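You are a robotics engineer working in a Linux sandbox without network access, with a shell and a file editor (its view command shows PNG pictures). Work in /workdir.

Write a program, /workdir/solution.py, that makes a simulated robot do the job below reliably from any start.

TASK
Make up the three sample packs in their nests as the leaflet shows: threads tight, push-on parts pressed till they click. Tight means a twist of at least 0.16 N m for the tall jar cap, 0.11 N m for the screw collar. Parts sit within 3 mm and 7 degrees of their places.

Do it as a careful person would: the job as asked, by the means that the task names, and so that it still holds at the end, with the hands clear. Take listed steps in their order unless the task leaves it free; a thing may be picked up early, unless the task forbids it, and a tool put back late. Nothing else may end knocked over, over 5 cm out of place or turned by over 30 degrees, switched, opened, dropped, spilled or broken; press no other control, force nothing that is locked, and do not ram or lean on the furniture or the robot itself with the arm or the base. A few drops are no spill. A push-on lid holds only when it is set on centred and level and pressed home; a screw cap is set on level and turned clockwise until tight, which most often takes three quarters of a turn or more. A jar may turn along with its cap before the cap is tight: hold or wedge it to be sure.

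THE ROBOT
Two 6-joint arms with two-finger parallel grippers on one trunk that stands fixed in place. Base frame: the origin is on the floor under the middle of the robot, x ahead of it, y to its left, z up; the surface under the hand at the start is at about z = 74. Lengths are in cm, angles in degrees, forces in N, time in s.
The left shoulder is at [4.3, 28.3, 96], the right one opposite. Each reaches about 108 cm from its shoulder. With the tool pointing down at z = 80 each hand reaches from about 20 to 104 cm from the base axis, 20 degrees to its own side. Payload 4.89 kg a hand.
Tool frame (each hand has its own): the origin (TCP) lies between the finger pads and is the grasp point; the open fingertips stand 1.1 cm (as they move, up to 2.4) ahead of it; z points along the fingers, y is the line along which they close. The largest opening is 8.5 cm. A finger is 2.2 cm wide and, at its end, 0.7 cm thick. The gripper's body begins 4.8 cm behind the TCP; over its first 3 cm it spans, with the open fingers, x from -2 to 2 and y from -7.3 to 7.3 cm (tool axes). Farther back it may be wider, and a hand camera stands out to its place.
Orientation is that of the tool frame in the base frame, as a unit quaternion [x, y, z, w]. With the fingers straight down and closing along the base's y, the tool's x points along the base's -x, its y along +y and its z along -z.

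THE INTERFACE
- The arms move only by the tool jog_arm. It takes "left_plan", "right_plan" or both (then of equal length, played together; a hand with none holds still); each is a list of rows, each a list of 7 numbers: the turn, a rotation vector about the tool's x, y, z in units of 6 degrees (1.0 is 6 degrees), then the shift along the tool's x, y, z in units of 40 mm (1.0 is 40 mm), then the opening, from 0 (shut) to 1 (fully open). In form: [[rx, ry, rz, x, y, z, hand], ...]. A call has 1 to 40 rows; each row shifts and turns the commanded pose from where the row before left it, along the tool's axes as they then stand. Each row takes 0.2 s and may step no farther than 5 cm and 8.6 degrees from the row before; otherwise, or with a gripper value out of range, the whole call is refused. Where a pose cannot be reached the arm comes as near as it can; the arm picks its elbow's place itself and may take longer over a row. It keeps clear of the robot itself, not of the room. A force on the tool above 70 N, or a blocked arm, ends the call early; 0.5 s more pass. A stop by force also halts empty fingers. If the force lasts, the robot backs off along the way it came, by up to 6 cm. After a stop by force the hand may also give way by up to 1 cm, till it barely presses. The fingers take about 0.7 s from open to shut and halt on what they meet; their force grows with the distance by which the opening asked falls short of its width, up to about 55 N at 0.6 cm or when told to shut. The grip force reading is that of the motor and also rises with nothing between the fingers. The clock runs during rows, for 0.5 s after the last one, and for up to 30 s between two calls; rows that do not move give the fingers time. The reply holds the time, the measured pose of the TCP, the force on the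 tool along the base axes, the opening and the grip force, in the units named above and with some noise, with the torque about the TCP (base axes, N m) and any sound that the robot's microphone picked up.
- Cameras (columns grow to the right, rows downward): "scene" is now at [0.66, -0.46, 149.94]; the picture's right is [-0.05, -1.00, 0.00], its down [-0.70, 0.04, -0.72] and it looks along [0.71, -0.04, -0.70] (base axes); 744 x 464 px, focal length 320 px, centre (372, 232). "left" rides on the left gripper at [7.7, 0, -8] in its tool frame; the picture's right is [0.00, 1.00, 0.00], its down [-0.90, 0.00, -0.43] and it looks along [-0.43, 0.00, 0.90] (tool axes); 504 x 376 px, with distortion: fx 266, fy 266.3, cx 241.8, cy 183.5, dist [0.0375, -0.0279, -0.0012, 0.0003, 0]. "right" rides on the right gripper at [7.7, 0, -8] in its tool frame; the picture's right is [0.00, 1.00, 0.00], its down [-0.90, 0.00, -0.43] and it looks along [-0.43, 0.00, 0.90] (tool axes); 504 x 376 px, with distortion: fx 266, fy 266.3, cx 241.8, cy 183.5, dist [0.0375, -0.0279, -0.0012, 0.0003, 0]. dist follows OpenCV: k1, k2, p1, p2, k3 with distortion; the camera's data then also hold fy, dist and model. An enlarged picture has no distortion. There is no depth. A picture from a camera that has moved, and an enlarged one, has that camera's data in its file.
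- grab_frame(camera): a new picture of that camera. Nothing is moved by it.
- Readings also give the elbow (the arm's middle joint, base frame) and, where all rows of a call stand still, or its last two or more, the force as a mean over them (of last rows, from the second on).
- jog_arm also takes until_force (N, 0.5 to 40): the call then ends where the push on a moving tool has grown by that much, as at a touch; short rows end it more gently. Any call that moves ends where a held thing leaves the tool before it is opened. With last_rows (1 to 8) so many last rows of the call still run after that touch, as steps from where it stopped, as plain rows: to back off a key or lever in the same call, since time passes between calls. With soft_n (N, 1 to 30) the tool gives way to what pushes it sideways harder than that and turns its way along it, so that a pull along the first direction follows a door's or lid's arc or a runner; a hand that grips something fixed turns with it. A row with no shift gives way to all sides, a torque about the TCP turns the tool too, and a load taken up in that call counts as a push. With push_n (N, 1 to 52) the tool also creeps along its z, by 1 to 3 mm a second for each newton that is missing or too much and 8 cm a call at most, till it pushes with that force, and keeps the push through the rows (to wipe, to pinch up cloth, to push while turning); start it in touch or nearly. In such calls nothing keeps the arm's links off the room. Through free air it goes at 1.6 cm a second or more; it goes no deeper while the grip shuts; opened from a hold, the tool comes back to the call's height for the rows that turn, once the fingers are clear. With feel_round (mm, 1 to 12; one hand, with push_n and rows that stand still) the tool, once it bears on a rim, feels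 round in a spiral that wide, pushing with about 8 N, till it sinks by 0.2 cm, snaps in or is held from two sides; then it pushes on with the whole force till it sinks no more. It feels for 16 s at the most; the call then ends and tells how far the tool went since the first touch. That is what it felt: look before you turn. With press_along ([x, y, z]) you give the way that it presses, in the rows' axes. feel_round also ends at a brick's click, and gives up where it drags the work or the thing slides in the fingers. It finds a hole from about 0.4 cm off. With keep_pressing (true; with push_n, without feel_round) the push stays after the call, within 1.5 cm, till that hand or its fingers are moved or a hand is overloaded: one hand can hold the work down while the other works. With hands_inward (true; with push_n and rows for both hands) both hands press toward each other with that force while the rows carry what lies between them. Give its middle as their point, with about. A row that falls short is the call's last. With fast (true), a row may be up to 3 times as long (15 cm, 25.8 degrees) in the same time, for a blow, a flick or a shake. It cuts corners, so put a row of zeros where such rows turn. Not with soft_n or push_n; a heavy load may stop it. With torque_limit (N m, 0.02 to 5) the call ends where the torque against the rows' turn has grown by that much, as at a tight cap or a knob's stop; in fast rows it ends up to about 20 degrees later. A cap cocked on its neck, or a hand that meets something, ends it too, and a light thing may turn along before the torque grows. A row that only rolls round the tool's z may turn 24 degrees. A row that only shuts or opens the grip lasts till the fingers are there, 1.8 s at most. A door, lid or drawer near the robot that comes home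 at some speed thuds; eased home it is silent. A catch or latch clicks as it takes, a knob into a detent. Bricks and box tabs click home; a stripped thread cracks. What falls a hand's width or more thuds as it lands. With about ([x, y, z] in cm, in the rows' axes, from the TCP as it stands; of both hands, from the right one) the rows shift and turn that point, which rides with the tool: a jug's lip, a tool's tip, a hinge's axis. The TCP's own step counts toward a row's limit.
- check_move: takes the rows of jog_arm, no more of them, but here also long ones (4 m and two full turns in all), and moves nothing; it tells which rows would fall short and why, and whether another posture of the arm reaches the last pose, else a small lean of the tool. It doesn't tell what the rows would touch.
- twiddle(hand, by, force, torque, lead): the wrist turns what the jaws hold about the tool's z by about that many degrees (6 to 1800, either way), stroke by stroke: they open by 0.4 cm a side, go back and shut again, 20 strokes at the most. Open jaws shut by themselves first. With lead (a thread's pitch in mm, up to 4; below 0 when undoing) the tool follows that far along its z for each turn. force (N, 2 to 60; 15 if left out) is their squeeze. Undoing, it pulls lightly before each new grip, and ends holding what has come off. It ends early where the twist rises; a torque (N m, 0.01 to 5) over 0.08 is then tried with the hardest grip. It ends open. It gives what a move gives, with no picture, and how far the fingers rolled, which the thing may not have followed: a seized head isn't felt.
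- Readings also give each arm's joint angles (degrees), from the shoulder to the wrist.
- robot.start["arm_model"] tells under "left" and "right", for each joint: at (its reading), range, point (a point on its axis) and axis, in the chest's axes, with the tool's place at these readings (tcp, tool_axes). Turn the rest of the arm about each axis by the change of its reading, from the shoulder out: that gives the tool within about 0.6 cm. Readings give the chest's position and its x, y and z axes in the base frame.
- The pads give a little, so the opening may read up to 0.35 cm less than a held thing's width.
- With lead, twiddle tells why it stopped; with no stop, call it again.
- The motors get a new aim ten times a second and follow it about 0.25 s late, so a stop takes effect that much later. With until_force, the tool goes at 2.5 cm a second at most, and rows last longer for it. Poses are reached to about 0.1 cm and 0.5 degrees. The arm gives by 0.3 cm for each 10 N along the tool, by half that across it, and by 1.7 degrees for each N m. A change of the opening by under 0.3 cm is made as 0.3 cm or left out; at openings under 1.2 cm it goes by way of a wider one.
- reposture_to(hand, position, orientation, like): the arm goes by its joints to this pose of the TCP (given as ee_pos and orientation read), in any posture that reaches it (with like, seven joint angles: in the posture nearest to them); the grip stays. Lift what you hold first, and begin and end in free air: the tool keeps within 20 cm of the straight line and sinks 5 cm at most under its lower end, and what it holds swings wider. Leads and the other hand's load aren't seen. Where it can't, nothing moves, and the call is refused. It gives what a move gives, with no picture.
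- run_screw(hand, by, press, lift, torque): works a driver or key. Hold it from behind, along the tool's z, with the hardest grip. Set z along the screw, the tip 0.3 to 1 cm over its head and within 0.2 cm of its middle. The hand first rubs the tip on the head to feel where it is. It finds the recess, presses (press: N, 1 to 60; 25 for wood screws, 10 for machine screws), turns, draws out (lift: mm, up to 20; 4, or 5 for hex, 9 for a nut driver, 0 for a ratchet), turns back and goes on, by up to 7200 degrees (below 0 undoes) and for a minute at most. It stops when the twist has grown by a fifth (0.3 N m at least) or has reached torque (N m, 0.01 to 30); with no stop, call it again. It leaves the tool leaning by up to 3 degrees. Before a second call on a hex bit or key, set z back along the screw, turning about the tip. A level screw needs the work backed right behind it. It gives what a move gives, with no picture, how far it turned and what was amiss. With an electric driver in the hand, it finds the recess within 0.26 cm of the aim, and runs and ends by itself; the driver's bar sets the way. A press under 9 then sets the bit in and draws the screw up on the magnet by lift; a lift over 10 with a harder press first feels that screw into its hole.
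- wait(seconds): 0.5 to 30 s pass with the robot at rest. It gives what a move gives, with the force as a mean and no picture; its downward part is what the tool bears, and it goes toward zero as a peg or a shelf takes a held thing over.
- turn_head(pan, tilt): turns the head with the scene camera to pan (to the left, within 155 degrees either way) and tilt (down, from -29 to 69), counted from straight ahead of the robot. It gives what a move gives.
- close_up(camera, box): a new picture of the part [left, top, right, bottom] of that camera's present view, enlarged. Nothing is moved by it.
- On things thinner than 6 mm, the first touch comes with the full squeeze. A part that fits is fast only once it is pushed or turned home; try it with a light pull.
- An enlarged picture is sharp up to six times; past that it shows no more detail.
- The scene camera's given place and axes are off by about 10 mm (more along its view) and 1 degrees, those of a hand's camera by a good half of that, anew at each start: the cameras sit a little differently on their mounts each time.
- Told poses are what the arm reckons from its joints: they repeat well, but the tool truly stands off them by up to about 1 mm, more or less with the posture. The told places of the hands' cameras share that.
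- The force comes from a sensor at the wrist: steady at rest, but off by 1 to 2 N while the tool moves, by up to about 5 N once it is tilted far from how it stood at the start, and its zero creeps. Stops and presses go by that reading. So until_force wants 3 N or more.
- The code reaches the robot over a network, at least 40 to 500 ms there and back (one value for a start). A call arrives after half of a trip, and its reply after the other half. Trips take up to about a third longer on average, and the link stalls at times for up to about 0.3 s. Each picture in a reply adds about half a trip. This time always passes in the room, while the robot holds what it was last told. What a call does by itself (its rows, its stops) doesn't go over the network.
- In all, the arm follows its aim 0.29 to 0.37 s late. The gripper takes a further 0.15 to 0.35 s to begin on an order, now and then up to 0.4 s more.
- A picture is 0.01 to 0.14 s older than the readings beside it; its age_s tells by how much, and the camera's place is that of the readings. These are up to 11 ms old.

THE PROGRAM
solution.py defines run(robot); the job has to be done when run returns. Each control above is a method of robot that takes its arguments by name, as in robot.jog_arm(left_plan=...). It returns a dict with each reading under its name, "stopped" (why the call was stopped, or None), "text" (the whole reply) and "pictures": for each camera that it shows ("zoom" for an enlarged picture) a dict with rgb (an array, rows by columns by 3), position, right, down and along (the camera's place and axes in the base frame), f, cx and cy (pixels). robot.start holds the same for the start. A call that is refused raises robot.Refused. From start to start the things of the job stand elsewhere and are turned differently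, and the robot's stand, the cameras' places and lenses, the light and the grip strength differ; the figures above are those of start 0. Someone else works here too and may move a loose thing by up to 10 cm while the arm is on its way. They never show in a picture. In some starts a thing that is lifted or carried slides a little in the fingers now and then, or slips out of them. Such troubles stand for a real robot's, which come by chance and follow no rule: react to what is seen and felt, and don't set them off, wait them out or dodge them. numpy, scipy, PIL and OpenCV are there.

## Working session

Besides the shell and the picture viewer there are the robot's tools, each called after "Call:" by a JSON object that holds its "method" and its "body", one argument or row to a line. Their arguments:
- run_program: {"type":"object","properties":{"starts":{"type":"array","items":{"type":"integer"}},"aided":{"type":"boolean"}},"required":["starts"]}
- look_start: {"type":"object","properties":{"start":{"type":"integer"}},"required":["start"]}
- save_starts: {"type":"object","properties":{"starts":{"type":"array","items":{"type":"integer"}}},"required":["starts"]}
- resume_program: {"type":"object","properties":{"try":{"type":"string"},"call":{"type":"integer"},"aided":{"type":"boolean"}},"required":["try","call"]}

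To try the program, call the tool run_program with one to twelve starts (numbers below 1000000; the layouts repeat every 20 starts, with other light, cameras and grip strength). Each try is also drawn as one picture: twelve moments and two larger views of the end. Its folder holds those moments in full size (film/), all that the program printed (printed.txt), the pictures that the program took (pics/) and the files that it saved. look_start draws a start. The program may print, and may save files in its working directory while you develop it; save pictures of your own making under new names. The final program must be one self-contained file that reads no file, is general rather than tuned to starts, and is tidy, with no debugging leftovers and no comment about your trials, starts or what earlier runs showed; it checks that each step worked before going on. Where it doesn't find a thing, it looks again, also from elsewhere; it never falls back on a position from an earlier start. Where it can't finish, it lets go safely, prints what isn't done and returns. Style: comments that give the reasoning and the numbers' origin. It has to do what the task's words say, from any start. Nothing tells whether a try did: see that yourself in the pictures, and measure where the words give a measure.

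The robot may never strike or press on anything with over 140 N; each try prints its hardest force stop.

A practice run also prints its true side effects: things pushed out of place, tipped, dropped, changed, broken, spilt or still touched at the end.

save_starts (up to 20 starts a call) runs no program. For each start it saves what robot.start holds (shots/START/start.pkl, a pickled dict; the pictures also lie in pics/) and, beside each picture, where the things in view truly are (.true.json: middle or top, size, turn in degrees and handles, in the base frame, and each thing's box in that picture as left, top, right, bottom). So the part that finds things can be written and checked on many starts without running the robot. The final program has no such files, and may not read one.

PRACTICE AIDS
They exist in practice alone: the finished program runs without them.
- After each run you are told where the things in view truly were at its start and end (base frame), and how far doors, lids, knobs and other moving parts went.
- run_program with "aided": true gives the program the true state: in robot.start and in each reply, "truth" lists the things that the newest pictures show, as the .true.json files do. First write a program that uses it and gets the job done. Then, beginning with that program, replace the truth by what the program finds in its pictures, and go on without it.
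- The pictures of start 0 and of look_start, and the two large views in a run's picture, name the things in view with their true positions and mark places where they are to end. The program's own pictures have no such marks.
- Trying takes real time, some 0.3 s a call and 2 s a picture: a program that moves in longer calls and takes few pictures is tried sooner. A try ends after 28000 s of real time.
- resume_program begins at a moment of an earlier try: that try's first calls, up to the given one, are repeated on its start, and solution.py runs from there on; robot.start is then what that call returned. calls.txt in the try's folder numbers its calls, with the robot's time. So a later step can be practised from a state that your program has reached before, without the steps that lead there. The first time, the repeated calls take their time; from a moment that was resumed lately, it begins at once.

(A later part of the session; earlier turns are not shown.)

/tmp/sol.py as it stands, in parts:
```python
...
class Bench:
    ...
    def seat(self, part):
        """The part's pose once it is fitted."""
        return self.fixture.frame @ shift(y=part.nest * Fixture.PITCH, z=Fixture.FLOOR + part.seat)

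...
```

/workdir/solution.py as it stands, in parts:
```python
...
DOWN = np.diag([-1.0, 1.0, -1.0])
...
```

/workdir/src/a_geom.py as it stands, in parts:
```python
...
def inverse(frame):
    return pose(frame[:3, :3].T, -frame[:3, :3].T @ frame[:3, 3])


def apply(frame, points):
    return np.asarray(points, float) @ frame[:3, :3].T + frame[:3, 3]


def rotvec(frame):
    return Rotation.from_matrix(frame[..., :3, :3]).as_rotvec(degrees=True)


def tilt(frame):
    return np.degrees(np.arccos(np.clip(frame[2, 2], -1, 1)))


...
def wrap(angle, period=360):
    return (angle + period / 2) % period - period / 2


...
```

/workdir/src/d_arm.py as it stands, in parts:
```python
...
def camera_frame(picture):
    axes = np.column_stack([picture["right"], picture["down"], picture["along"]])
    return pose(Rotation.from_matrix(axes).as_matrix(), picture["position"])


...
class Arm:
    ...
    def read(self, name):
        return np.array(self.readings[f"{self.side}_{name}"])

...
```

View /workdir/start0/pics/000_scene.png

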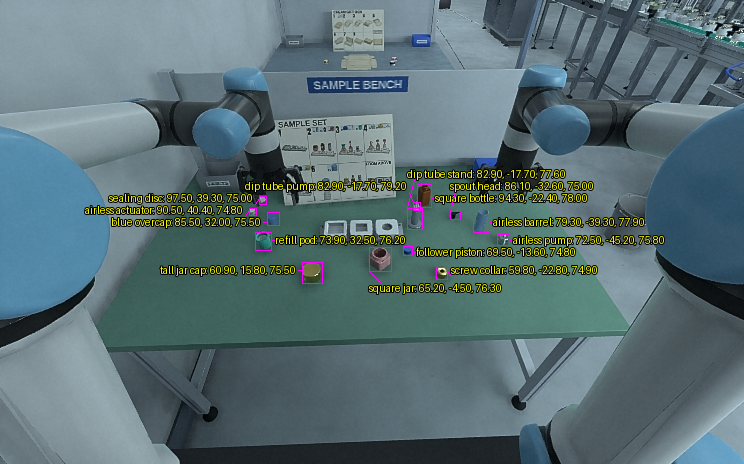

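```bash
cd /workdir; cat > dev/wrap.py <<'EOF'


# ======================= development wrapper (not part of the final program) =======================
import pickle as _pickle, time as _time, traceback as _tb, functools as _ft
np.set_printoptions(precision=2, suppress=True, linewidth=200)
_plain_run = run
_LOG = []
_STATE = dict(truth={}, n=0, depth=0, job=None, t=0.0)
_ONLY = None


def _say(*a):
    print(f"[{_STATE['n']:4d} {_STATE['t']:6.1f}]" + "  " * _STATE['depth'], *a, flush=True)


class _Proxy:
    def __init__(self, robot):
        self._r, self.Refused, self.start = robot, robot.Refused, robot.start
        self._note('start', {}, robot.start)

    def _note(self, name, kw, r):
        slim = dict(r)
        slim['pictures'] = {k: {a: b for a, b in p.items() if a != 'rgb'} for k, p in r.get('pictures', {}).items()}
        _LOG.append((name, kw, slim))
        _STATE['t'] = r.get('time', _STATE['t'])
        for t in r.get('truth') or []:
            _STATE['truth'][t['name']] = t

    def __getattr__(self, name):
        def call(**kw):
            try:
                r = getattr(self._r, name)(**kw)
            except self.Refused as e:
                _STATE['n'] += 1
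                _LOG.append((name, kw, str(e)))
                _say('REFUSED', name, e)
                raise
            _STATE['n'] += 1
            self._note(name, kw, r)
            if name == 'jog_arm':
                side = 'left' if 'left_plan' in kw else 'right'
                opt = {k: v for k, v in kw.items() if not k.endswith('_plan')}
                heard = [l for l in r['text'].split('\n') if 'heard' in l]
                if opt or r['stopped'] or heard:
                    _say('jog', len(kw[side + '_plan']), opt, 'z', r[side + '_ee_pos'][2], 'F', r[side + '_force'], 'Tz', r[side + '_wrist_torque'][2],
                         'gap', r[side + '_finger_gap'], (r['stopped'] or '')[:70], heard or '')
            return r
        return call


def _err(part, frame=None):
    t = _STATE['truth'].get(part.name)
    frame = part.frame if frame is None else frame
    if frame is None:
        return f"{part.name}: none"
    mid = apply(frame, (-0.85 * (part.shape is SPOUT), 0, part.shape.height / 2))
    s = f"{part.name} at {mid} yaw {yaw(frame):.0f} tilt {tilt(frame):.0f}"
    if t:
        s += f" ERR {mid - t['centre']} yaw {wrap(yaw(frame) - t['yaw'] - 90):.0f} truetilt {t['tilt']}"
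    return s


def _trace(cls, name, before=None, after=None):
    inner = getattr(cls, name)

    @_ft.wraps(inner)
    def outer(*a, **k):
        if before:
            _say(name, before(*a, **k))
        _STATE['depth'] += 1
        try:
            r = inner(*a, **k)
        finally:
            _STATE['depth'] -= 1
        if after:
            _say(name, '->', after(r, *a, **k))
        return r
    setattr(cls, name, outer)


def _six(f):
    return np.r_[f[:3, 3], rotvec(f)]


def _hooks():
    exec(open('/dev/null').read())


_trace(Job, 'fit', lambda j, p: '=========== ' + p.name, lambda r, j, p: f"{p.name} fitted={p.fitted}")
_trace(Job, 'survey', None, lambda r, j: '\n      '.join([''] + [_err(p) for p in j.bench.parts]))
_trace(Job, 'calibrate', None, lambda r, j, a: f"{a.side} mount {_six(inverse(inverse(a.home_frame) @ camera_frame(a.lens)) @ a.mount)} fixture {_six(j.bench.fixture.frame)}")
_trace(Job, 'look_round', None, lambda r, j, s, p: f"{r} {_err(p)}")
_trace(Job, 'find_front', None, lambda r, j, a, p: _err(p))
_trace(Job, 'plan', None, lambda r, j, a, p: f"{a.side} final={r.final} pick yaw {yaw(p.frame @ r.grip @ DOWN):.0f} slant {180 - tilt(p.frame @ r.grip):.0f} put yaw {yaw(r.goal @ r.grip @ DOWN):.0f} open {r.opening:.1f} goal {r.goal[:3, 3]}")
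_trace(Job, 'take', None, lambda r, j, a, p, pl: f"{_err(p)} gap {a.read('finger_gap')} hold {_six(a.hold @ DOWN)}")
_trace(Job, 'check_hold', None, lambda r, j, a, v: f"{r} {_err(a.load, a.frame @ a.hold)} hold {a.hold[:3, 3]}")
_trace(Job, 'line_up', None, lambda r, j, a, g: f"{r[:3, 3] - j.bench.seat(a.load)[:3, 3]}")
_trace(Job, 'insert', None, lambda r, j, a, g: f"{r} left {((a.frame @ a.hold)[:3, 3] - g[:3, 3])}")
_trace(Job, 'press', None, lambda r, j, a, *k: f"{r}")
_trace(Job, 'screw', None, lambda r, j, a, *k: f"{r}")
_trace(Job, 'check', None, lambda r, j, a, p: f"{r} {_err(p)} off seat {_six(inverse(j.bench.seat(p)) @ p.frame) if p.frame is not None else None}")
_trace(View, 'measure', None, lambda r, v, s, f, *a, **k: f"share {r[1]:.2f} moved {r[0][:3, 3] - f[:3, 3]} {rotvec(r[0] @ inverse(f))}")


def run(robot):
    try:
        _plain_run(_Proxy(robot))
    except Exception:
        _tb.print_exc()
        print(_tb.format_exc())
    finally:
        _pickle.dump(_LOG, open('log.pkl', 'wb'))
EOF
cat > dev/mk.sh <<'EOF'
#!/bin/bash
# dev build: src + wrapper; "final": src only
cd /workdir
if [ "$1" = final ]; then cat src/[a-z]_*.py > solution.py; else cat src/[a-z]_*.py dev/wrap.py $1 > solution.py; fi
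python3 -c "import ast;ast.parse(open('solution.py').read())" && wc -l solution.py
EOF
chmod +x dev/mk.sh; dev/mk.sh
```

```text
1683 solution.py
```

Call:
{"method": "run_program", "body": {
  "starts": [1,2],
  "aided": true
}}

```text
start 1: the program ran to its end; ended at 721 s after 408 calls; force stops 0; side effects: none; picture: runs/015_start1/film.png
truly, at the start (base frame, cm): square jar middle [52.4, 20.0, 76.3], turned -69.0 degrees; refill pod middle [76.3, -8.7, 76.2], turned 98.0 degrees; sealing disc middle [50.6, 37.5, 75.0], turned -171.0 degrees; square bottle middle [46.5, -50.6, 78.0], turned 17.0 degrees; dip tube pump middle [81.5, -35.2, 79.2], turned -116.0 degrees; airless barrel middle [38.4, -32.1, 77.9], turned -135.0 degrees; follower piston middle [69.5, -42.5, 74.8], turned -136.0 degrees; tall jar cap middle [66.6, 13.8, 75.5], turned 99.0 degrees; screw collar middle [72.7, -18.5, 74.9], turned -65.0 degrees; spout head middle [62.8, -36.7, 75.0], turned -122.0 degrees; airless pump middle [61.7, -43.5, 75.8], turned -118.0 degrees; airless actuator middle [67.4, 22.2, 74.8], turned -137.0 degrees; blue overcap middle [67.9, 39.0, 75.5], turned 173.0 degrees; dip tube stand middle [81.5, -35.2, 77.6], turned -116.0 degrees; leaflet middle [91.9, -8.4, 87.3], turned -89.0 degrees
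truly, at the end (base frame, cm): square jar middle [63.5, -0.4, 77.7], turned -92.0 degrees; refill pod middle [63.5, -0.4, 78.2], turned 115.0 degrees; sealing disc middle [63.5, -0.4, 80.7], turned 161.0 degrees; square bottle middle [63.5, -9.0, 79.4], turned -90.0 degrees; dip tube pump middle [63.6, -9.0, 81.4], turned -100.0 degrees; airless barrel middle [63.5, -17.6, 79.3], turned -90.0 degrees; tall jar cap middle [63.5, -0.4, 80.6], turned -98.0 degrees; screw collar middle [72.7, -18.5, 74.9], turned -65.0 degrees; spout head middle [62.8, -36.7, 75.0], turned -122.0 degrees; airless pump middle [63.5, -17.6, 84.1], turned -102.0 degrees; airless actuator middle [63.5, -17.6, 85.9], turned -166.0 degrees; blue overcap middle [63.5, -17.6, 85.8], turned 128.0 degrees
 -> True left [0.01 0.05 0.33]
[ 384  673.3]     jog 8 {'push_n': 20} z 87.96 F [0.6, 0.2, 19.5] Tz -0.01 gap 2.16  
[ 385  675.6]     jog 8 {'push_n': 35} z 87.44 F [-0.8, 1.4, 31.6] Tz 0.0 gap 2.16  ['heard: snap']
[ 385  675.6]   press -> True
[ 388  679.0]     measure -> share 0.79 moved [0.05 0.   0.02] [ 0.17  0.27 -0.  ]
[ 388  679.0]   check -> True airless actuator at [ 63.48 -17.67  85.92] yaw -30 tilt 0 ERR [-0.02 -0.07  0.02] yaw 46 truetilt 0 off seat [  0.05   0.     0.02   0.1    0.31 -30.1 ]
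[ 388  679.0] fit -> airless actuator fitted=True
[ 388  679.0] fit =========== blue overcap
[ 390  684.1]     measure -> share 0.91 moved [-0.06 -0.02 -0.02] [ 0. -0. -0.]
[ 390  684.1]   look_round -> True blue overcap at [67.93 38.92 75.53] yaw -0 tilt 0 ERR [ 0.03 -0.08  0.03] yaw 97 truetilt 0
[ 390  684.1]   plan -> left final=True pick yaw -0 slant 0 put yaw -45 open 5.1 goal [ 63.43 -17.67  84.2 ]
[ 392  688.0]     measure -> share 0.85 moved [-0.03 -0.01  0.03] [ 0. -0. -0.]
[ 394  691.5]     jog 6 {'until_force': 8} z 77.19 F [0.8, 0.4, 0.7] Tz 0.01 gap 5.04  
[ 398  696.4]   take -> blue overcap at [67.9  38.9  75.56] yaw -0 tilt 0 ERR [ 0.   -0.1  -0.04] yaw 97 truetilt 0 gap 3.43 hold [-0.01 -0.    3.2   0.11  0.11  0.  ]
[ 400  701.4]       measure -> share 0.74 moved [-0.   -0.04 -0.04] [ 0.01  0.01 -0.  ]
[ 400  701.4]       measure -> share 0.85 moved [-0.01 -0.03 -0.06] [ 1.46  1.46 -0.  ]
[ 400  701.4]     check_hold -> True blue overcap at [ 63.26 -17.72  89.5 ] yaw -45 tilt 0 ERR [-0.04 -0.12  0.  ] yaw 97 truetilt 0 hold [-0.04 -0.04  3.24]
[ 400  701.4]     measure -> share 0.81 moved [0.05 0.   0.01] [ 0.  0. -0.]
[ 400  701.4]   line_up -> [0.05 0.   0.  ]
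[ 402  706.5]     jog 13 {'until_force': 5} z 87.52 F [1.5, 0.4, 1.2] Tz 0.0 gap 3.43 stopped in row 13 (left hand): the force on the tool changed by as muc 
[ 402  706.5]   insert -> True left [-0.01  0.01  0.08]
[ 403  708.8]     jog 8 {'push_n': 20} z 87.48 F [0.3, 0.8, 20.4] Tz 0.0 gap 3.43  
[ 404  711.1]     jog 8 {'push_n': 35} z 87.35 F [-2.2, 2.5, 34.8] Tz 0.02 gap 3.43  ['heard: snap']
[ 404  711.1]   press -> True
[ 407  714.6]     measure -> share 0.75 moved [ 0.08  0.   -0.1 ] [2.02 0.54 0.  ]
[ 407  714.6]   check -> True blue overcap at [ 63.52 -17.72  85.65] yaw -45 tilt 2 ERR [ 0.02 -0.12 -0.15] yaw 97 truetilt 0 off seat [  0.08   0.    -0.1    1.7    1.31 -45.09]
[ 407  714.6] fit -> blue overcap fitted=True
not done: dip tube pump, screw collar, spout head

start 2: the program ran to its end; ended at 738 s after 338 calls; force stops 0; side effects: none; picture: runs/015_start2/film.png
truly, at the start (base frame, cm): square jar middle [52.3, 42.1, 76.3], turned -100.0 degrees; refill pod middle [83.6, 45.2, 76.2], turned 175.0 degrees; sealing disc middle [63.1, 16.7, 75.0], turned 114.0 degrees; square bottle middle [70.5, -15.5, 78.0], turned 174.0 degrees; dip tube pump middle [81.9, -22.9, 79.2], turned -85.0 degrees; airless barrel middle [74.2, -41.8, 77.9], turned -127.0 degrees; follower piston middle [52.2, -5.7, 74.8], turned -21.0 degrees; tall jar cap middle [71.0, 45.7, 75.5], turned 64.0 degrees; screw collar middle [69.8, -35.0, 74.9], turned -115.0 degrees; spout head middle [61.2, -4.5, 75.0], turned 18.0 degrees; airless pump middle [86.2, -33.5, 75.8], turned -3.0 degrees; airless actuator middle [65.8, 32.6, 74.8], turned 79.0 degrees; blue overcap middle [80.8, 57.2, 75.5], turned -36.0 degrees; dip tube stand middle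 [81.9, -22.9, 77.6], turned -85.0 degrees
truly, at the end (base frame, cm): square jar middle [73.6, 14.6, 77.7], turned -90.0 degrees; refill pod middle [73.5, 14.6, 78.2], turned 159.0 degrees; sealing disc middle [73.5, 14.6, 80.7], turned 114.0 degrees; square bottle middle [73.5, 6.0, 79.4], turned -92.0 degrees; airless barrel middle [73.6, -2.6, 79.3], turned -84.0 degrees; tall jar cap middle [73.6, 14.6, 80.7], turned -70.0 degrees; screw collar middle [73.5, 6.0, 83.0], turned -87.0 degrees; spout head middle [72.7, 6.0, 86.0], turned -90.0 degrees; airless pump middle [73.6, -2.6, 84.1], turned 27.0 degrees; airless actuator middle [73.6, -2.6, 85.9], turned 48.0 degrees; blue overcap middle [73.6, -2.6, 85.8], turned -81.0 degrees
[ 314  685.5]     jog 5 {'until_force': 5} z 88.22 F [-0.7, -0.1, 1.2] Tz 0.02 gap 2.16  
[ 314  685.5]   insert -> True left [-0.02  0.01  0.31]
[ 315  688.0]     jog 8 {'push_n': 20} z 87.89 F [-1.9, 1.9, 19.9] Tz 0.01 gap 2.16  ['heard: snap']
[ 315  688.0]   press -> True
[ 318  691.8]     measure -> share 0.71 moved [0.11 0.02 0.06] [ 0.11  0.16 -0.  ]
[ 318  691.8]   check -> True airless actuator at [73.6  -2.61 85.96] yaw -31 tilt 0 ERR [ 0.   -0.01  0.06] yaw -169 truetilt 0 off seat [  0.11   0.02   0.06   0.06   0.19 -30.5 ]
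[ 318  691.8] fit -> airless actuator fitted=True
[ 318  691.8] fit =========== blue overcap
[ 320  697.5]     measure -> share 0.94 moved [-0.07 -0.01 -0.01] [ 0. -0. -0.]
[ 320  697.5]   look_round -> True blue overcap at [80.88 57.18 75.54] yaw -0 tilt 0 ERR [ 0.08 -0.02  0.04] yaw -54 truetilt 0
[ 320  697.5]   plan -> left final=True pick yaw -0 slant 0 put yaw -45 open 5.1 goal [73.49 -2.63 84.2 ]
[ 322  701.5]     measure -> share 0.81 moved [-0.01  0.05  0.03] [-0. -0. -0.]
[ 324  705.6]     jog 6 {'until_force': 8} z 77.16 F [-0.6, 0.1, 0.2] Tz 0.02 gap 5.04  
[ 326  709.4]   take -> blue overcap at [80.88 57.23 75.57] yaw -0 tilt 0 ERR [ 0.08  0.03 -0.03] yaw -54 truetilt 0 gap 3.44 hold [-0.02  0.    3.15 -0.   -0.23  0.  ]
[ 328  714.8]       measure -> share 0.86 moved [ 0.05 -0.03 -0.05] [-0.02 -0.02 -0.  ]
[ 328  714.8]       measure -> share 0.89 moved [ 0.05 -0.03 -0.08] [1.53 1.53 0.  ]
[ 328  714.8]     check_hold -> True blue overcap at [73.64 -2.72 89.26] yaw -45 tilt 0 ERR [ 0.04 -0.02 -0.04] yaw -54 truetilt 0 hold [-0.08  0.01  3.2 ]
[ 328  714.8]     measure -> share 0.75 moved [0.06 0.02 0.01] [ 0.  0. -0.]
[ 328  714.8]   line_up -> [0.06 0.02 0.  ]
[ 332  723.3]     jog 13 {'until_force': 5} z 87.52 F [-0.9, -0.4, 1.6] Tz 0.02 gap 3.44 stopped in row 13 (left hand): the force on the tool changed by as muc 
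[ 332  723.3]   insert -> True left [0.04 0.02 0.12]
[ 333  725.9]     jog 8 {'push_n': 20} z 87.45 F [-1.2, 0.6, 20.5] Tz 0.02 gap 3.44  
[ 334  728.4]     jog 8 {'push_n': 35} z 87.36 F [-2.8, 0.4, 35.0] Tz 0.03 gap 3.44  ['heard: snap']
[ 334  728.4]   press -> True
[ 337  732.3]     measure -> share 0.80 moved [ 0.12 -0.04 -0.  ] [-0.89 -0.73 -0.  ]
[ 337  732.3]   check -> True blue overcap at [73.59 -2.64 85.75] yaw -45 tilt 1 ERR [-0.01 -0.04 -0.05] yaw -54 truetilt 0 off seat [  0.12  -0.04  -0.    -0.56  -1.05 -44.79]
[ 337  732.3] fit -> blue overcap fitted=True
not done: tall jar cap
```

```bash
cd /workdir; grep -v "measure ->" runs/015_start1/printed.txt | cut -c1-200 | head -130
```

```text
[  22   40.2]   calibrate -> right mount [-0.27  0.45  0.65 -0.33  0.05 -0.84] fixture [63.54 -9.01 74.    0.    0.    0.09]
[  33   70.0]   calibrate -> left mount [ 0.07 -0.07  0.35 -0.33 -0.05  0.16] fixture [63.43 -9.07 74.    0.    0.   -0.04]
[  33   70.0] survey -> 
      square jar at [52.18 20.37 76.35] yaw 15 tilt 0 ERR [-0.22  0.37  0.05] yaw -6 truetilt 0
      square bottle at [ 45.72 -50.97  78.  ] yaw 15 tilt 0 ERR [-0.78 -0.37  0.  ] yaw -92 truetilt 0
      airless barrel at [ 37.67 -32.29  77.9 ] yaw 0 tilt 0 ERR [-0.73 -0.19  0.  ] yaw 45 truetilt 0
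      refill pod at [76.33 -8.88 76.2 ] yaw 0 tilt 0 ERR [ 0.03 -0.18  0.  ] yaw 172 truetilt 0
      dip tube pump at [ 81.61 -35.73  79.2 ] yaw 0 tilt 0 ERR [ 0.11 -0.53  0.  ] yaw 26 truetilt 0
      follower piston at [ 69.18 -43.    74.8 ] yaw 0 tilt 0 ERR [-0.32 -0.5   0.  ] yaw 46 truetilt 0
      sealing disc at [50.49 38.18 75.  ] yaw 0 tilt 0 ERR [-0.11  0.68  0.  ] yaw 81 truetilt 0
      screw collar at [ 72.75 -18.71  74.95] yaw 0 tilt 0 ERR [ 0.05 -0.21  0.05] yaw -25 truetilt 0
      airless pump at [ 61.28 -43.98  75.85] yaw 0 tilt 0 ERR [-0.42 -0.48  0.05] yaw 28 truetilt 0
      tall jar cap at [66.65 14.06 75.55] yaw 0 tilt 0 ERR [0.05 0.26 0.05] yaw 171 truetilt 0
      spout head at [ 62.49 -37.05  75.  ] yaw -30 tilt 0 ERR [-0.31 -0.35  0.  ] yaw 2 truetilt 0
      airless actuator at [67.59 22.62 74.8 ] yaw 0 tilt 0 ERR [0.19 0.42 0.  ] yaw 47 truetilt 0
      blue overcap at [68.15 39.67 75.55] yaw 0 tilt 0 ERR [0.25 0.67 0.05] yaw 97 truetilt 0
[  33   70.0] fit =========== square jar
[  35   75.5]   look_round -> True square jar at [52.38 19.96 76.37] yaw 22 tilt 0 ERR [-0.02 -0.04  0.07] yaw 1 truetilt 0
[  37   78.7]   find_front -> square jar at [52.38 19.95 76.41] yaw 21 tilt 0 ERR [-0.02 -0.05  0.11] yaw -0 truetilt 0
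[  37   78.7]   plan -> left final=True pick yaw 21 slant 0 put yaw -0 open 6.8 goal [63.44 -0.47 75.4 ]
[  41   85.4]     jog 6 {'until_force': 8} z 78.34 F [1.0, -0.8, 0.8] Tz 0.02 gap 6.84  
[  44   89.8]   take -> square jar at [52.36 19.96 76.42] yaw 21 tilt 0 ERR [-0.04 -0.04  0.02] yaw -0 truetilt 0 gap 5.2 hold [ 0.01 -0.    4.29  0.07  0.25  0.33]
[  46   93.1]     check_hold -> True square jar at [63.39 -0.6  80.51] yaw 0 tilt 0 ERR [-0.01 -0.1   0.11] yaw 0 truetilt 0 hold [ 0.   -0.04  4.29]
[  46   93.1]   line_up -> [ 0.03 -0.04  0.  ]
[  51  100.9]     jog 10 {'until_force': 5} z 79.74 F [1.0, 0.0, 1.0] Tz 0.04 gap 5.2 stopped in row 10 (left hand): the force on the tool changed by as muc 
[  51  100.9]   insert -> True left [-0.01 -0.    0.05]
[  55  106.0]   check -> True square jar at [63.48 -0.5  77.71] yaw -0 tilt 1 ERR [-0.02 -0.1   0.01] yaw -0 truetilt 0 off seat [ 0.   -0.03 -0.04  0.16  0.99 -0.14]
[  55  106.0] fit -> square jar fitted=True
[  55  106.0] fit =========== square bottle
[  58  113.7]   look_round -> True square bottle at [ 46.55 -50.6   77.95] yaw 11 tilt 0 ERR [ 0.05  0.   -0.05] yaw -96 truetilt 0
[  62  121.9]   find_front -> square bottle at [ 46.43 -50.41  77.71] yaw 106 tilt 0 ERR [-0.07  0.19 -0.29] yaw -1 truetilt 0
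[  62  121.9]   plan -> right final=True pick yaw 106 slant 0 put yaw -0 open 5.4 goal [63.43 -9.07 75.4 ]
[  66  128.9]     jog 9 {'until_force': 8} z 80.52 F [-0.2, 0.3, -0.2] Tz 0.01 gap 5.43  
[  67  130.4]   take -> square bottle at [ 46.49 -50.55  77.74] yaw 107 tilt 0 ERR [-0.01  0.05 -0.26] yaw 0 truetilt 0 gap 3.8 hold [ 0.02  0.    6.78 -0.07 -0.09 -0.02]
[  69  136.6]     check_hold -> True square bottle at [63.42 -8.91 82.41] yaw 1 tilt 0 ERR [ 0.22  0.09 -0.19] yaw 1 truetilt 0 hold [-0.11  0.06  6.76]
[  69  136.6]   line_up -> [0.12 0.09 0.  ]
[  74  143.6]     jog 10 {'until_force': 5} z 83.25 F [2.9, 0.7, -0.9] Tz 0.05 gap 3.8 stopped in row 7 (right hand): the force on the tool changed by as muc 
[  75  145.5]     jog 6 {'until_force': 12} z 82.07 F [6.9, 0.2, 1.5] Tz 0.12 gap 3.8  
[  75  145.5]   insert -> True left [ 0.16  0.05 -0.09]
[  79  151.0]   check -> True square bottle at [63.62 -8.95 79.23] yaw -1 tilt 1 ERR [ 0.12  0.05 -0.17] yaw -1 truetilt 0 off seat [ 0.15  0.1  -0.17 -0.25  0.49 -0.58]
[  79  151.0] fit -> square bottle fitted=True
[  79  151.0] fit =========== airless barrel
[  81  155.1]   look_round -> True airless barrel at [ 38.33 -32.19  77.88] yaw -0 tilt 0 ERR [-0.07 -0.09 -0.02] yaw 45 truetilt 0
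[  85  161.9]   find_front -> airless barrel at [ 38.43 -32.15  77.84] yaw -45 tilt 0 ERR [ 0.03 -0.05 -0.06] yaw -0 truetilt 0
[  85  161.9]   plan -> right final=True pick yaw -30 slant 0 put yaw 15 open 5.0 goal [ 63.43 -17.67  75.4 ]
[  89  168.4]     jog 7 {'until_force': 8} z 81.2 F [-0.6, 0.1, 0.1] Tz 0.01 gap 4.99  
[  93  173.7]   take -> airless barrel at [ 38.38 -32.14  77.83] yaw -45 tilt 0 ERR [-0.02 -0.04 -0.07] yaw -0 truetilt 0 gap 3.35 hold [-0.06  0.02  7.31 -0.21  0.09 14.73]
[  95  177.3]     check_hold -> True airless barrel at [ 63.36 -17.58  82.32] yaw 0 tilt 0 ERR [0.06 0.02 0.02] yaw 0 truetilt 0 hold [-0.08  0.05  7.25]
[  95  177.3]   line_up -> [0.09 0.06 0.  ]
[ 100  185.1]     jog 10 {'until_force': 5} z 82.69 F [-0.4, 0.2, 1.1] Tz 0.03 gap 3.35 stopped in row 10 (right hand): the force on the tool changed by as mu 
[ 100  185.1]   insert -> True left [ 0.04 -0.    0.04]
[ 104  190.4]   check -> True airless barrel at [ 63.5  -17.63  79.36] yaw 0 tilt 0 ERR [-0.   -0.03  0.06] yaw 0 truetilt 0 off seat [ 0.09  0.04  0.06 -0.01 -0.38  0.5 ]
[ 104  190.4] fit -> airless barrel fitted=True
[ 104  190.4] fit =========== refill pod
[ 106  193.8]   look_round -> True refill pod at [76.37 -8.77 76.22] yaw 0 tilt 0 ERR [ 0.07 -0.07  0.02] yaw 172 truetilt 0
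[ 106  193.8]   plan -> right final=True pick yaw 0 slant 0 put yaw 15 open 6.0 goal [63.44 -0.47 76.  ]
[ 110  200.6]     jog 3 {'until_force': 8} z 79.62 F [0.1, 0.3, 0.0] Tz 0.01 gap 6.01  
[ 114  205.9]   take -> refill pod at [76.35 -8.72 76.22] yaw -0 tilt 0 ERR [0.05 0.08 0.02] yaw 172 truetilt 0 gap 4.32 hold [ 0.01  0.    5.6  -0.11 -0.    0.11]
[ 116  209.0]     check_hold -> True refill pod at [63.49 -0.35 83.57] yaw 15 tilt 0 ERR [-0.01  0.05 -0.03] yaw 172 truetilt 0 hold [-0.    0.04  5.66]
[ 116  209.0]   line_up -> [0.13 0.01 0.  ]
[ 119  216.3]     jog 18 {'until_force': 5} z 82.35 F [-0.3, 0.7, 0.6] Tz 0.01 gap 4.32 stopped in row 18 (right hand): the force on the tool changed by as mu 
[ 119  216.3]   insert -> True left [0.01 0.01 0.69]
[ 122  218.9]   check -> True refill pod at [63.55 -0.45 78.25] yaw 15 tilt 0 ERR [-0.05  0.05  0.05] yaw 169 truetilt 0 off seat [ 0.11  0.01  0.05 -0.2  -0.1  15.21]
[ 122  218.9] fit -> refill pod fitted=True
[ 122  218.9] fit =========== dip tube pump
[ 124  223.2]   look_round -> True dip tube pump at [ 81.52 -35.17  79.23] yaw 0 tilt 0 ERR [0.02 0.03 0.03] yaw 26 truetilt 0
[ 124  223.2]   plan -> right final=True pick yaw 0 slant 0 put yaw 15 open 2.9 goal [63.43 -9.07 76.9 ]
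[ 128  230.8]     jog 6 {'until_force': 8} z 84.15 F [-0.5, 0.4, 0.2] Tz 0.01 gap 2.91  
[ 132  235.5]   take -> dip tube pump at [ 81.45 -35.16  79.31] yaw -0 tilt 0 ERR [-0.05 -0.06  0.11] yaw 26 truetilt 0 gap 1.27 hold [ 0.08 -0.02  9.42  0.23  0.11  0.34]
[ 134  239.4]     check_hold -> True dip tube pump at [63.56 -9.   89.02] yaw 15 tilt 0 ERR [-0.04 -0.   -0.08] yaw 26 truetilt 0 hold [-0.04 -0.01  9.53]
[ 134  239.4]   line_up -> [0.12 0.09 0.  ]
[ 139  251.3]     jog 30 {'until_force': 5} z 86.4 F [-0.1, 1.0, 0.4] Tz 0.03 gap 1.27 stopped in row 30 (right hand): the force on the tool changed by as mu 
[ 139  251.3]   insert -> True left [ 0.02 -0.01 -0.03]
[ 142  253.8]   check -> False dip tube pump at [63.59 -8.94 81.51] yaw 15 tilt 2 ERR [0.09 0.06 0.11] yaw 26 truetilt 0 off seat [ 0.28  0.16  0.11  0.13 -1.6  15.09]
the dip tube pump does not sit as it should
[ 142  253.8]   plan -> right final=True pick yaw 15 slant 2 put yaw 15 open 2.9 goal [63.43 -9.07 76.9 ]
[ 146  260.2]     jog 6 {'until_force': 8} z 86.34 F [-0.4, 0.8, 0.2] Tz 0.02 gap 2.89  
[ 150  265.1]   take -> dip tube pump at [63.61 -8.94 81.5 ] yaw 15 tilt 2 ERR [ 0.11 -0.04  0.1 ] yaw 26 truetilt 0 gap 1.27 hold [-0.04 -0.03  9.46  0.36  0.16 -0.12]
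[ 152  267.9]     check_hold -> True dip tube pump at [63.41 -9.05 89.19] yaw 15 tilt 0 ERR [0.01 0.05 0.09] yaw 26 truetilt 2 hold [ 0.05 -0.02  9.44]
[ 152  267.9]   line_up -> [0.13 0.08 0.  ]
[ 157  279.7]     jog 30 {'until_force': 5} z 86.5 F [-0.5, 0.8, 0.5] Tz 0.0 gap 1.27 stopped in row 30 (right hand): the force on the tool changed by as mu 
[ 157  279.7]   insert -> True left [0.05 0.05 0.16]
[ 160  282.4]   check -> False dip tube pump at [63.39 -9.   81.71] yaw 15 tilt 1 ERR [-0.11  0.    0.31] yaw 26 truetilt 0 off seat [ 0.05  0.08  0.32  0.07 -1.23 15.08]
the dip tube pump does not sit as it should
[ 160  282.4]   plan -> right final=True pick yaw 15 slant 1 put yaw 15 open 2.9 goal [63.43 -9.07 76.9 ]
[ 164  288.8]     jog 6 {'until_force': 8} z 86.62 F [-0.6, 0.8, -0.6] Tz 0.02 gap 2.89  
[ 168  293.7]   take -> dip tube pump at [63.36 -9.   81.75] yaw 15 tilt 1 ERR [-0.14 -0.1   0.35] yaw 26 truetilt 0 gap 1.27 hold [-0.02 -0.    9.38  0.    0.12 -0.1 ]
[ 170  296.4]     check_hold -> True dip tube pump at [63.48 -9.06 89.08] yaw 15 tilt 0 ERR [-0.12 -0.06  0.18] yaw 26 truetilt 1 hold [-0.    0.01  9.54]
[ 170  296.4]   line_up -> [0.11 0.1  0.  ]
[ 175  308.3]     jog 30 {'until_force': 5} z 86.67 F [-0.9, 0.8, -0.7] Tz 0.01 gap 1.27 stopped in row 30 (right hand): the force on the tool changed by as mu 
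[ 175  308.3]   insert -> True left [ 0.09 -0.01  0.23]
[ 178  310.7]   check -> False dip tube pump at [63.43 -9.   81.72] yaw 15 tilt 1 ERR [-0.17  0.    0.32] yaw 26 truetilt 0 off seat [ 0.09  0.09  0.33  0.2  -1.22 15.07]
the dip tube pump does not sit as it should
[ 178  310.7]   plan -> right final=True pick yaw 15 slant 1 put yaw 15 open 2.9 goal [63.43 -9.07 76.9 ]
[ 182  317.4]     jog 6 {'until_force': 8} z 86.41 F [-0.4, 0.6, -0.1] Tz 0.02 gap 2.89  
[ 186  322.2]   take -> dip tube pump at [63.57 -8.94 81.57] yaw 15 tilt 2 ERR [-0.03 -0.04  0.17] yaw 26 truetilt 0 gap 1.27 hold [ 0.06  0.02  9.31 -0.22  0.01  0.03]
[ 188  325.0]     check_hold -> True dip tube pump at [63.4  -9.05 89.2 ] yaw 15 tilt 0 ERR [-0.1  -0.05  0.1 ] yaw 26 truetilt 2 hold [0.08 0.03 9.33]
[ 188  325.0]   line_up -> [0.13 0.09 0.  ]
[ 193  336.7]     jog 30 {'until_force': 5} z 86.43 F [-0.3, 1.3, 0.0] Tz 0.01 gap 1.27 stopped in row 30 (right hand): the force on the tool changed by as mu 
[ 193  336.7]   insert -> True left [0.09 0.11 0.2 ]
[ 196  339.4]   check -> False dip tube pump at [63.4  -8.97 81.69] yaw 15 tilt 1 ERR [-0.1   0.03  0.29] yaw 25 truetilt 0 off seat [ 0.07  0.12  0.29  0.14 -1.26 14.82]
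the dip tube pump does not sit as it should
[ 196  339.4]   plan -> right final=True pick yaw 15 slant 1 put yaw 15 open 2.9 goal [63.43 -9.07 76.9 ]
[ 200  345.9]     jog 6 {'until_force': 8} z 86.65 F [-0.6, 1.0, -0.5] Tz 0.02 gap 2.89  
[ 204  350.8]   take -> dip tube pump at [63.39 -9.02 81.73] yaw 15 tilt 1 ERR [-0.11 -0.12  0.33] yaw 25 truetilt 0 gap 1.27 hold [-0.1  -0.02  9.41  0.2  -0.39  0.03]
[ 206  353.6]     check_hold -> True dip tube pump at [63.39 -9.14 89.07] yaw 15 tilt 0 ERR [-0.21 -0.04  0.17] yaw 25 truetilt 2 hold [-0.06 -0.03  9.52]
[ 206  353.6]   line_up -> [0.11 0.08 0.  ]
[ 208  361.8]     jog 30 {'until_force': 5} z 86.67 F [-1.0, 0.8, 0.1] Tz 0.0 gap 1.27 stopped in row 29 (right hand): the force on the tool changed by as mu 
[ 208  361.8]   insert -> True left [0.02 0.05 0.25]
[ 211  364.2]   check -> False dip tube pump at [63.56 -8.96 81.55] yaw 15 tilt 2 ERR [0.06 0.04 0.15] yaw 24 truetilt 0 off seat [ 0.25  0.13  0.15  0.13 -1.6  15.29]
the dip tube pump does not sit as it should
[ 211  364.2]   plan -> right final=True pick yaw 15 slant 2 put yaw 15 open 2.9 goal [63.43 -9.07 76.9 ]
[ 215  371.0]     jog 6 {'until_force': 8} z 86.49 F [-0.7, 1.2, 0.0] Tz 0.0 gap 2.89  
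[ 219  375.9]   take -> dip tube pump at [63.59 -8.93 81.53] yaw 15 tilt 2 ERR [0.09 0.07 0.13] yaw 24 truetilt 0 gap 1.27 hold [-0.03 -0.    9.35  0.04 -0.19  0.03]
[ 221  378.7]     check_hold -> True dip tube pump at [63.27 -9.05 89.24] yaw 15 tilt 0 ERR [-0.03 -0.05  0.14] yaw 24 truetilt 2 hold [0.06 0.03 9.36]
[ 221  378.7]   line_up -> [0.09 0.09 0.  ]
[ 226  390.5]     jog 30 {'until_force': 5} z 86.43 F [-0.4, 0.9, 0.0] Tz 0.01 gap 1.27 stopped in row 30 (right hand): the force on the tool changed by as mu 
[ 226  390.5]   insert -> True left [-0.02  0.05  0.17]
[ 229  393.2]   check -> False dip tube pump at [63.54 -8.95 81.5 ] yaw 15 tilt 2 ERR [ 0.04 -0.05  0.1 ] yaw 25 truetilt 0 off seat [ 0.23  0.15  0.11  0.15 -1.61 14.93]
the dip tube pump does not sit as it should
[ 229  393.2]   plan -> right final=True pick yaw 15 slant 2 put yaw 15 open 2.9 goal [63.43 -9.07 76.9 ]
[ 233  399.8]     jog 6 {'until_force': 8} z 86.43 F [-0.4, 1.3, -0.7] Tz 0.0 gap 2.89  
[ 236  403.4]   take -> dip tube pump at [63.58 -8.93 81.49] yaw 15 tilt 2 ERR [ 0.08 -0.03  0.09] yaw 25 truetilt 0 gap 1.27 hold [-0.03 -0.01  9.43  0.16 -0.29 -0.08]
[ 238  406.2]     check_hold -> True dip tube pump at [63.3  -9.06 89.28] yaw 15 tilt 0 ERR [-0.    0.04  0.18] yaw 25 truetilt 3 hold [0.14 0.01 9.4 ]
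[ 238  406.2]   line_up -> [0.09 0.09 0.  ]
[ 240  414.7]     jog 30 {'until_force': 5} z 86.49 F [-0.4, 0.7, 0.3] Tz 0.01 gap 1.27 stopped in row 30 (right hand): the force on the tool changed by as mu 
[ 240  414.7]   insert -> True left [0.08 0.07 0.19]
[ 243  417.4]   check -> False dip tube pump at [63.58 -8.93 81.52] yaw 15 tilt 2 ERR [ 0.08 -0.03  0.12] yaw 25 truetilt 0 off seat [ 0.27  0.16  0.12  0.17 -1.62 15.05]
the dip tube pump does not sit as it should
[ 243  417.4]   plan -> right final=True pick yaw 15 slant 2 put yaw 15 open 2.9 goal [63.43 -9.07 76.9 ]
```

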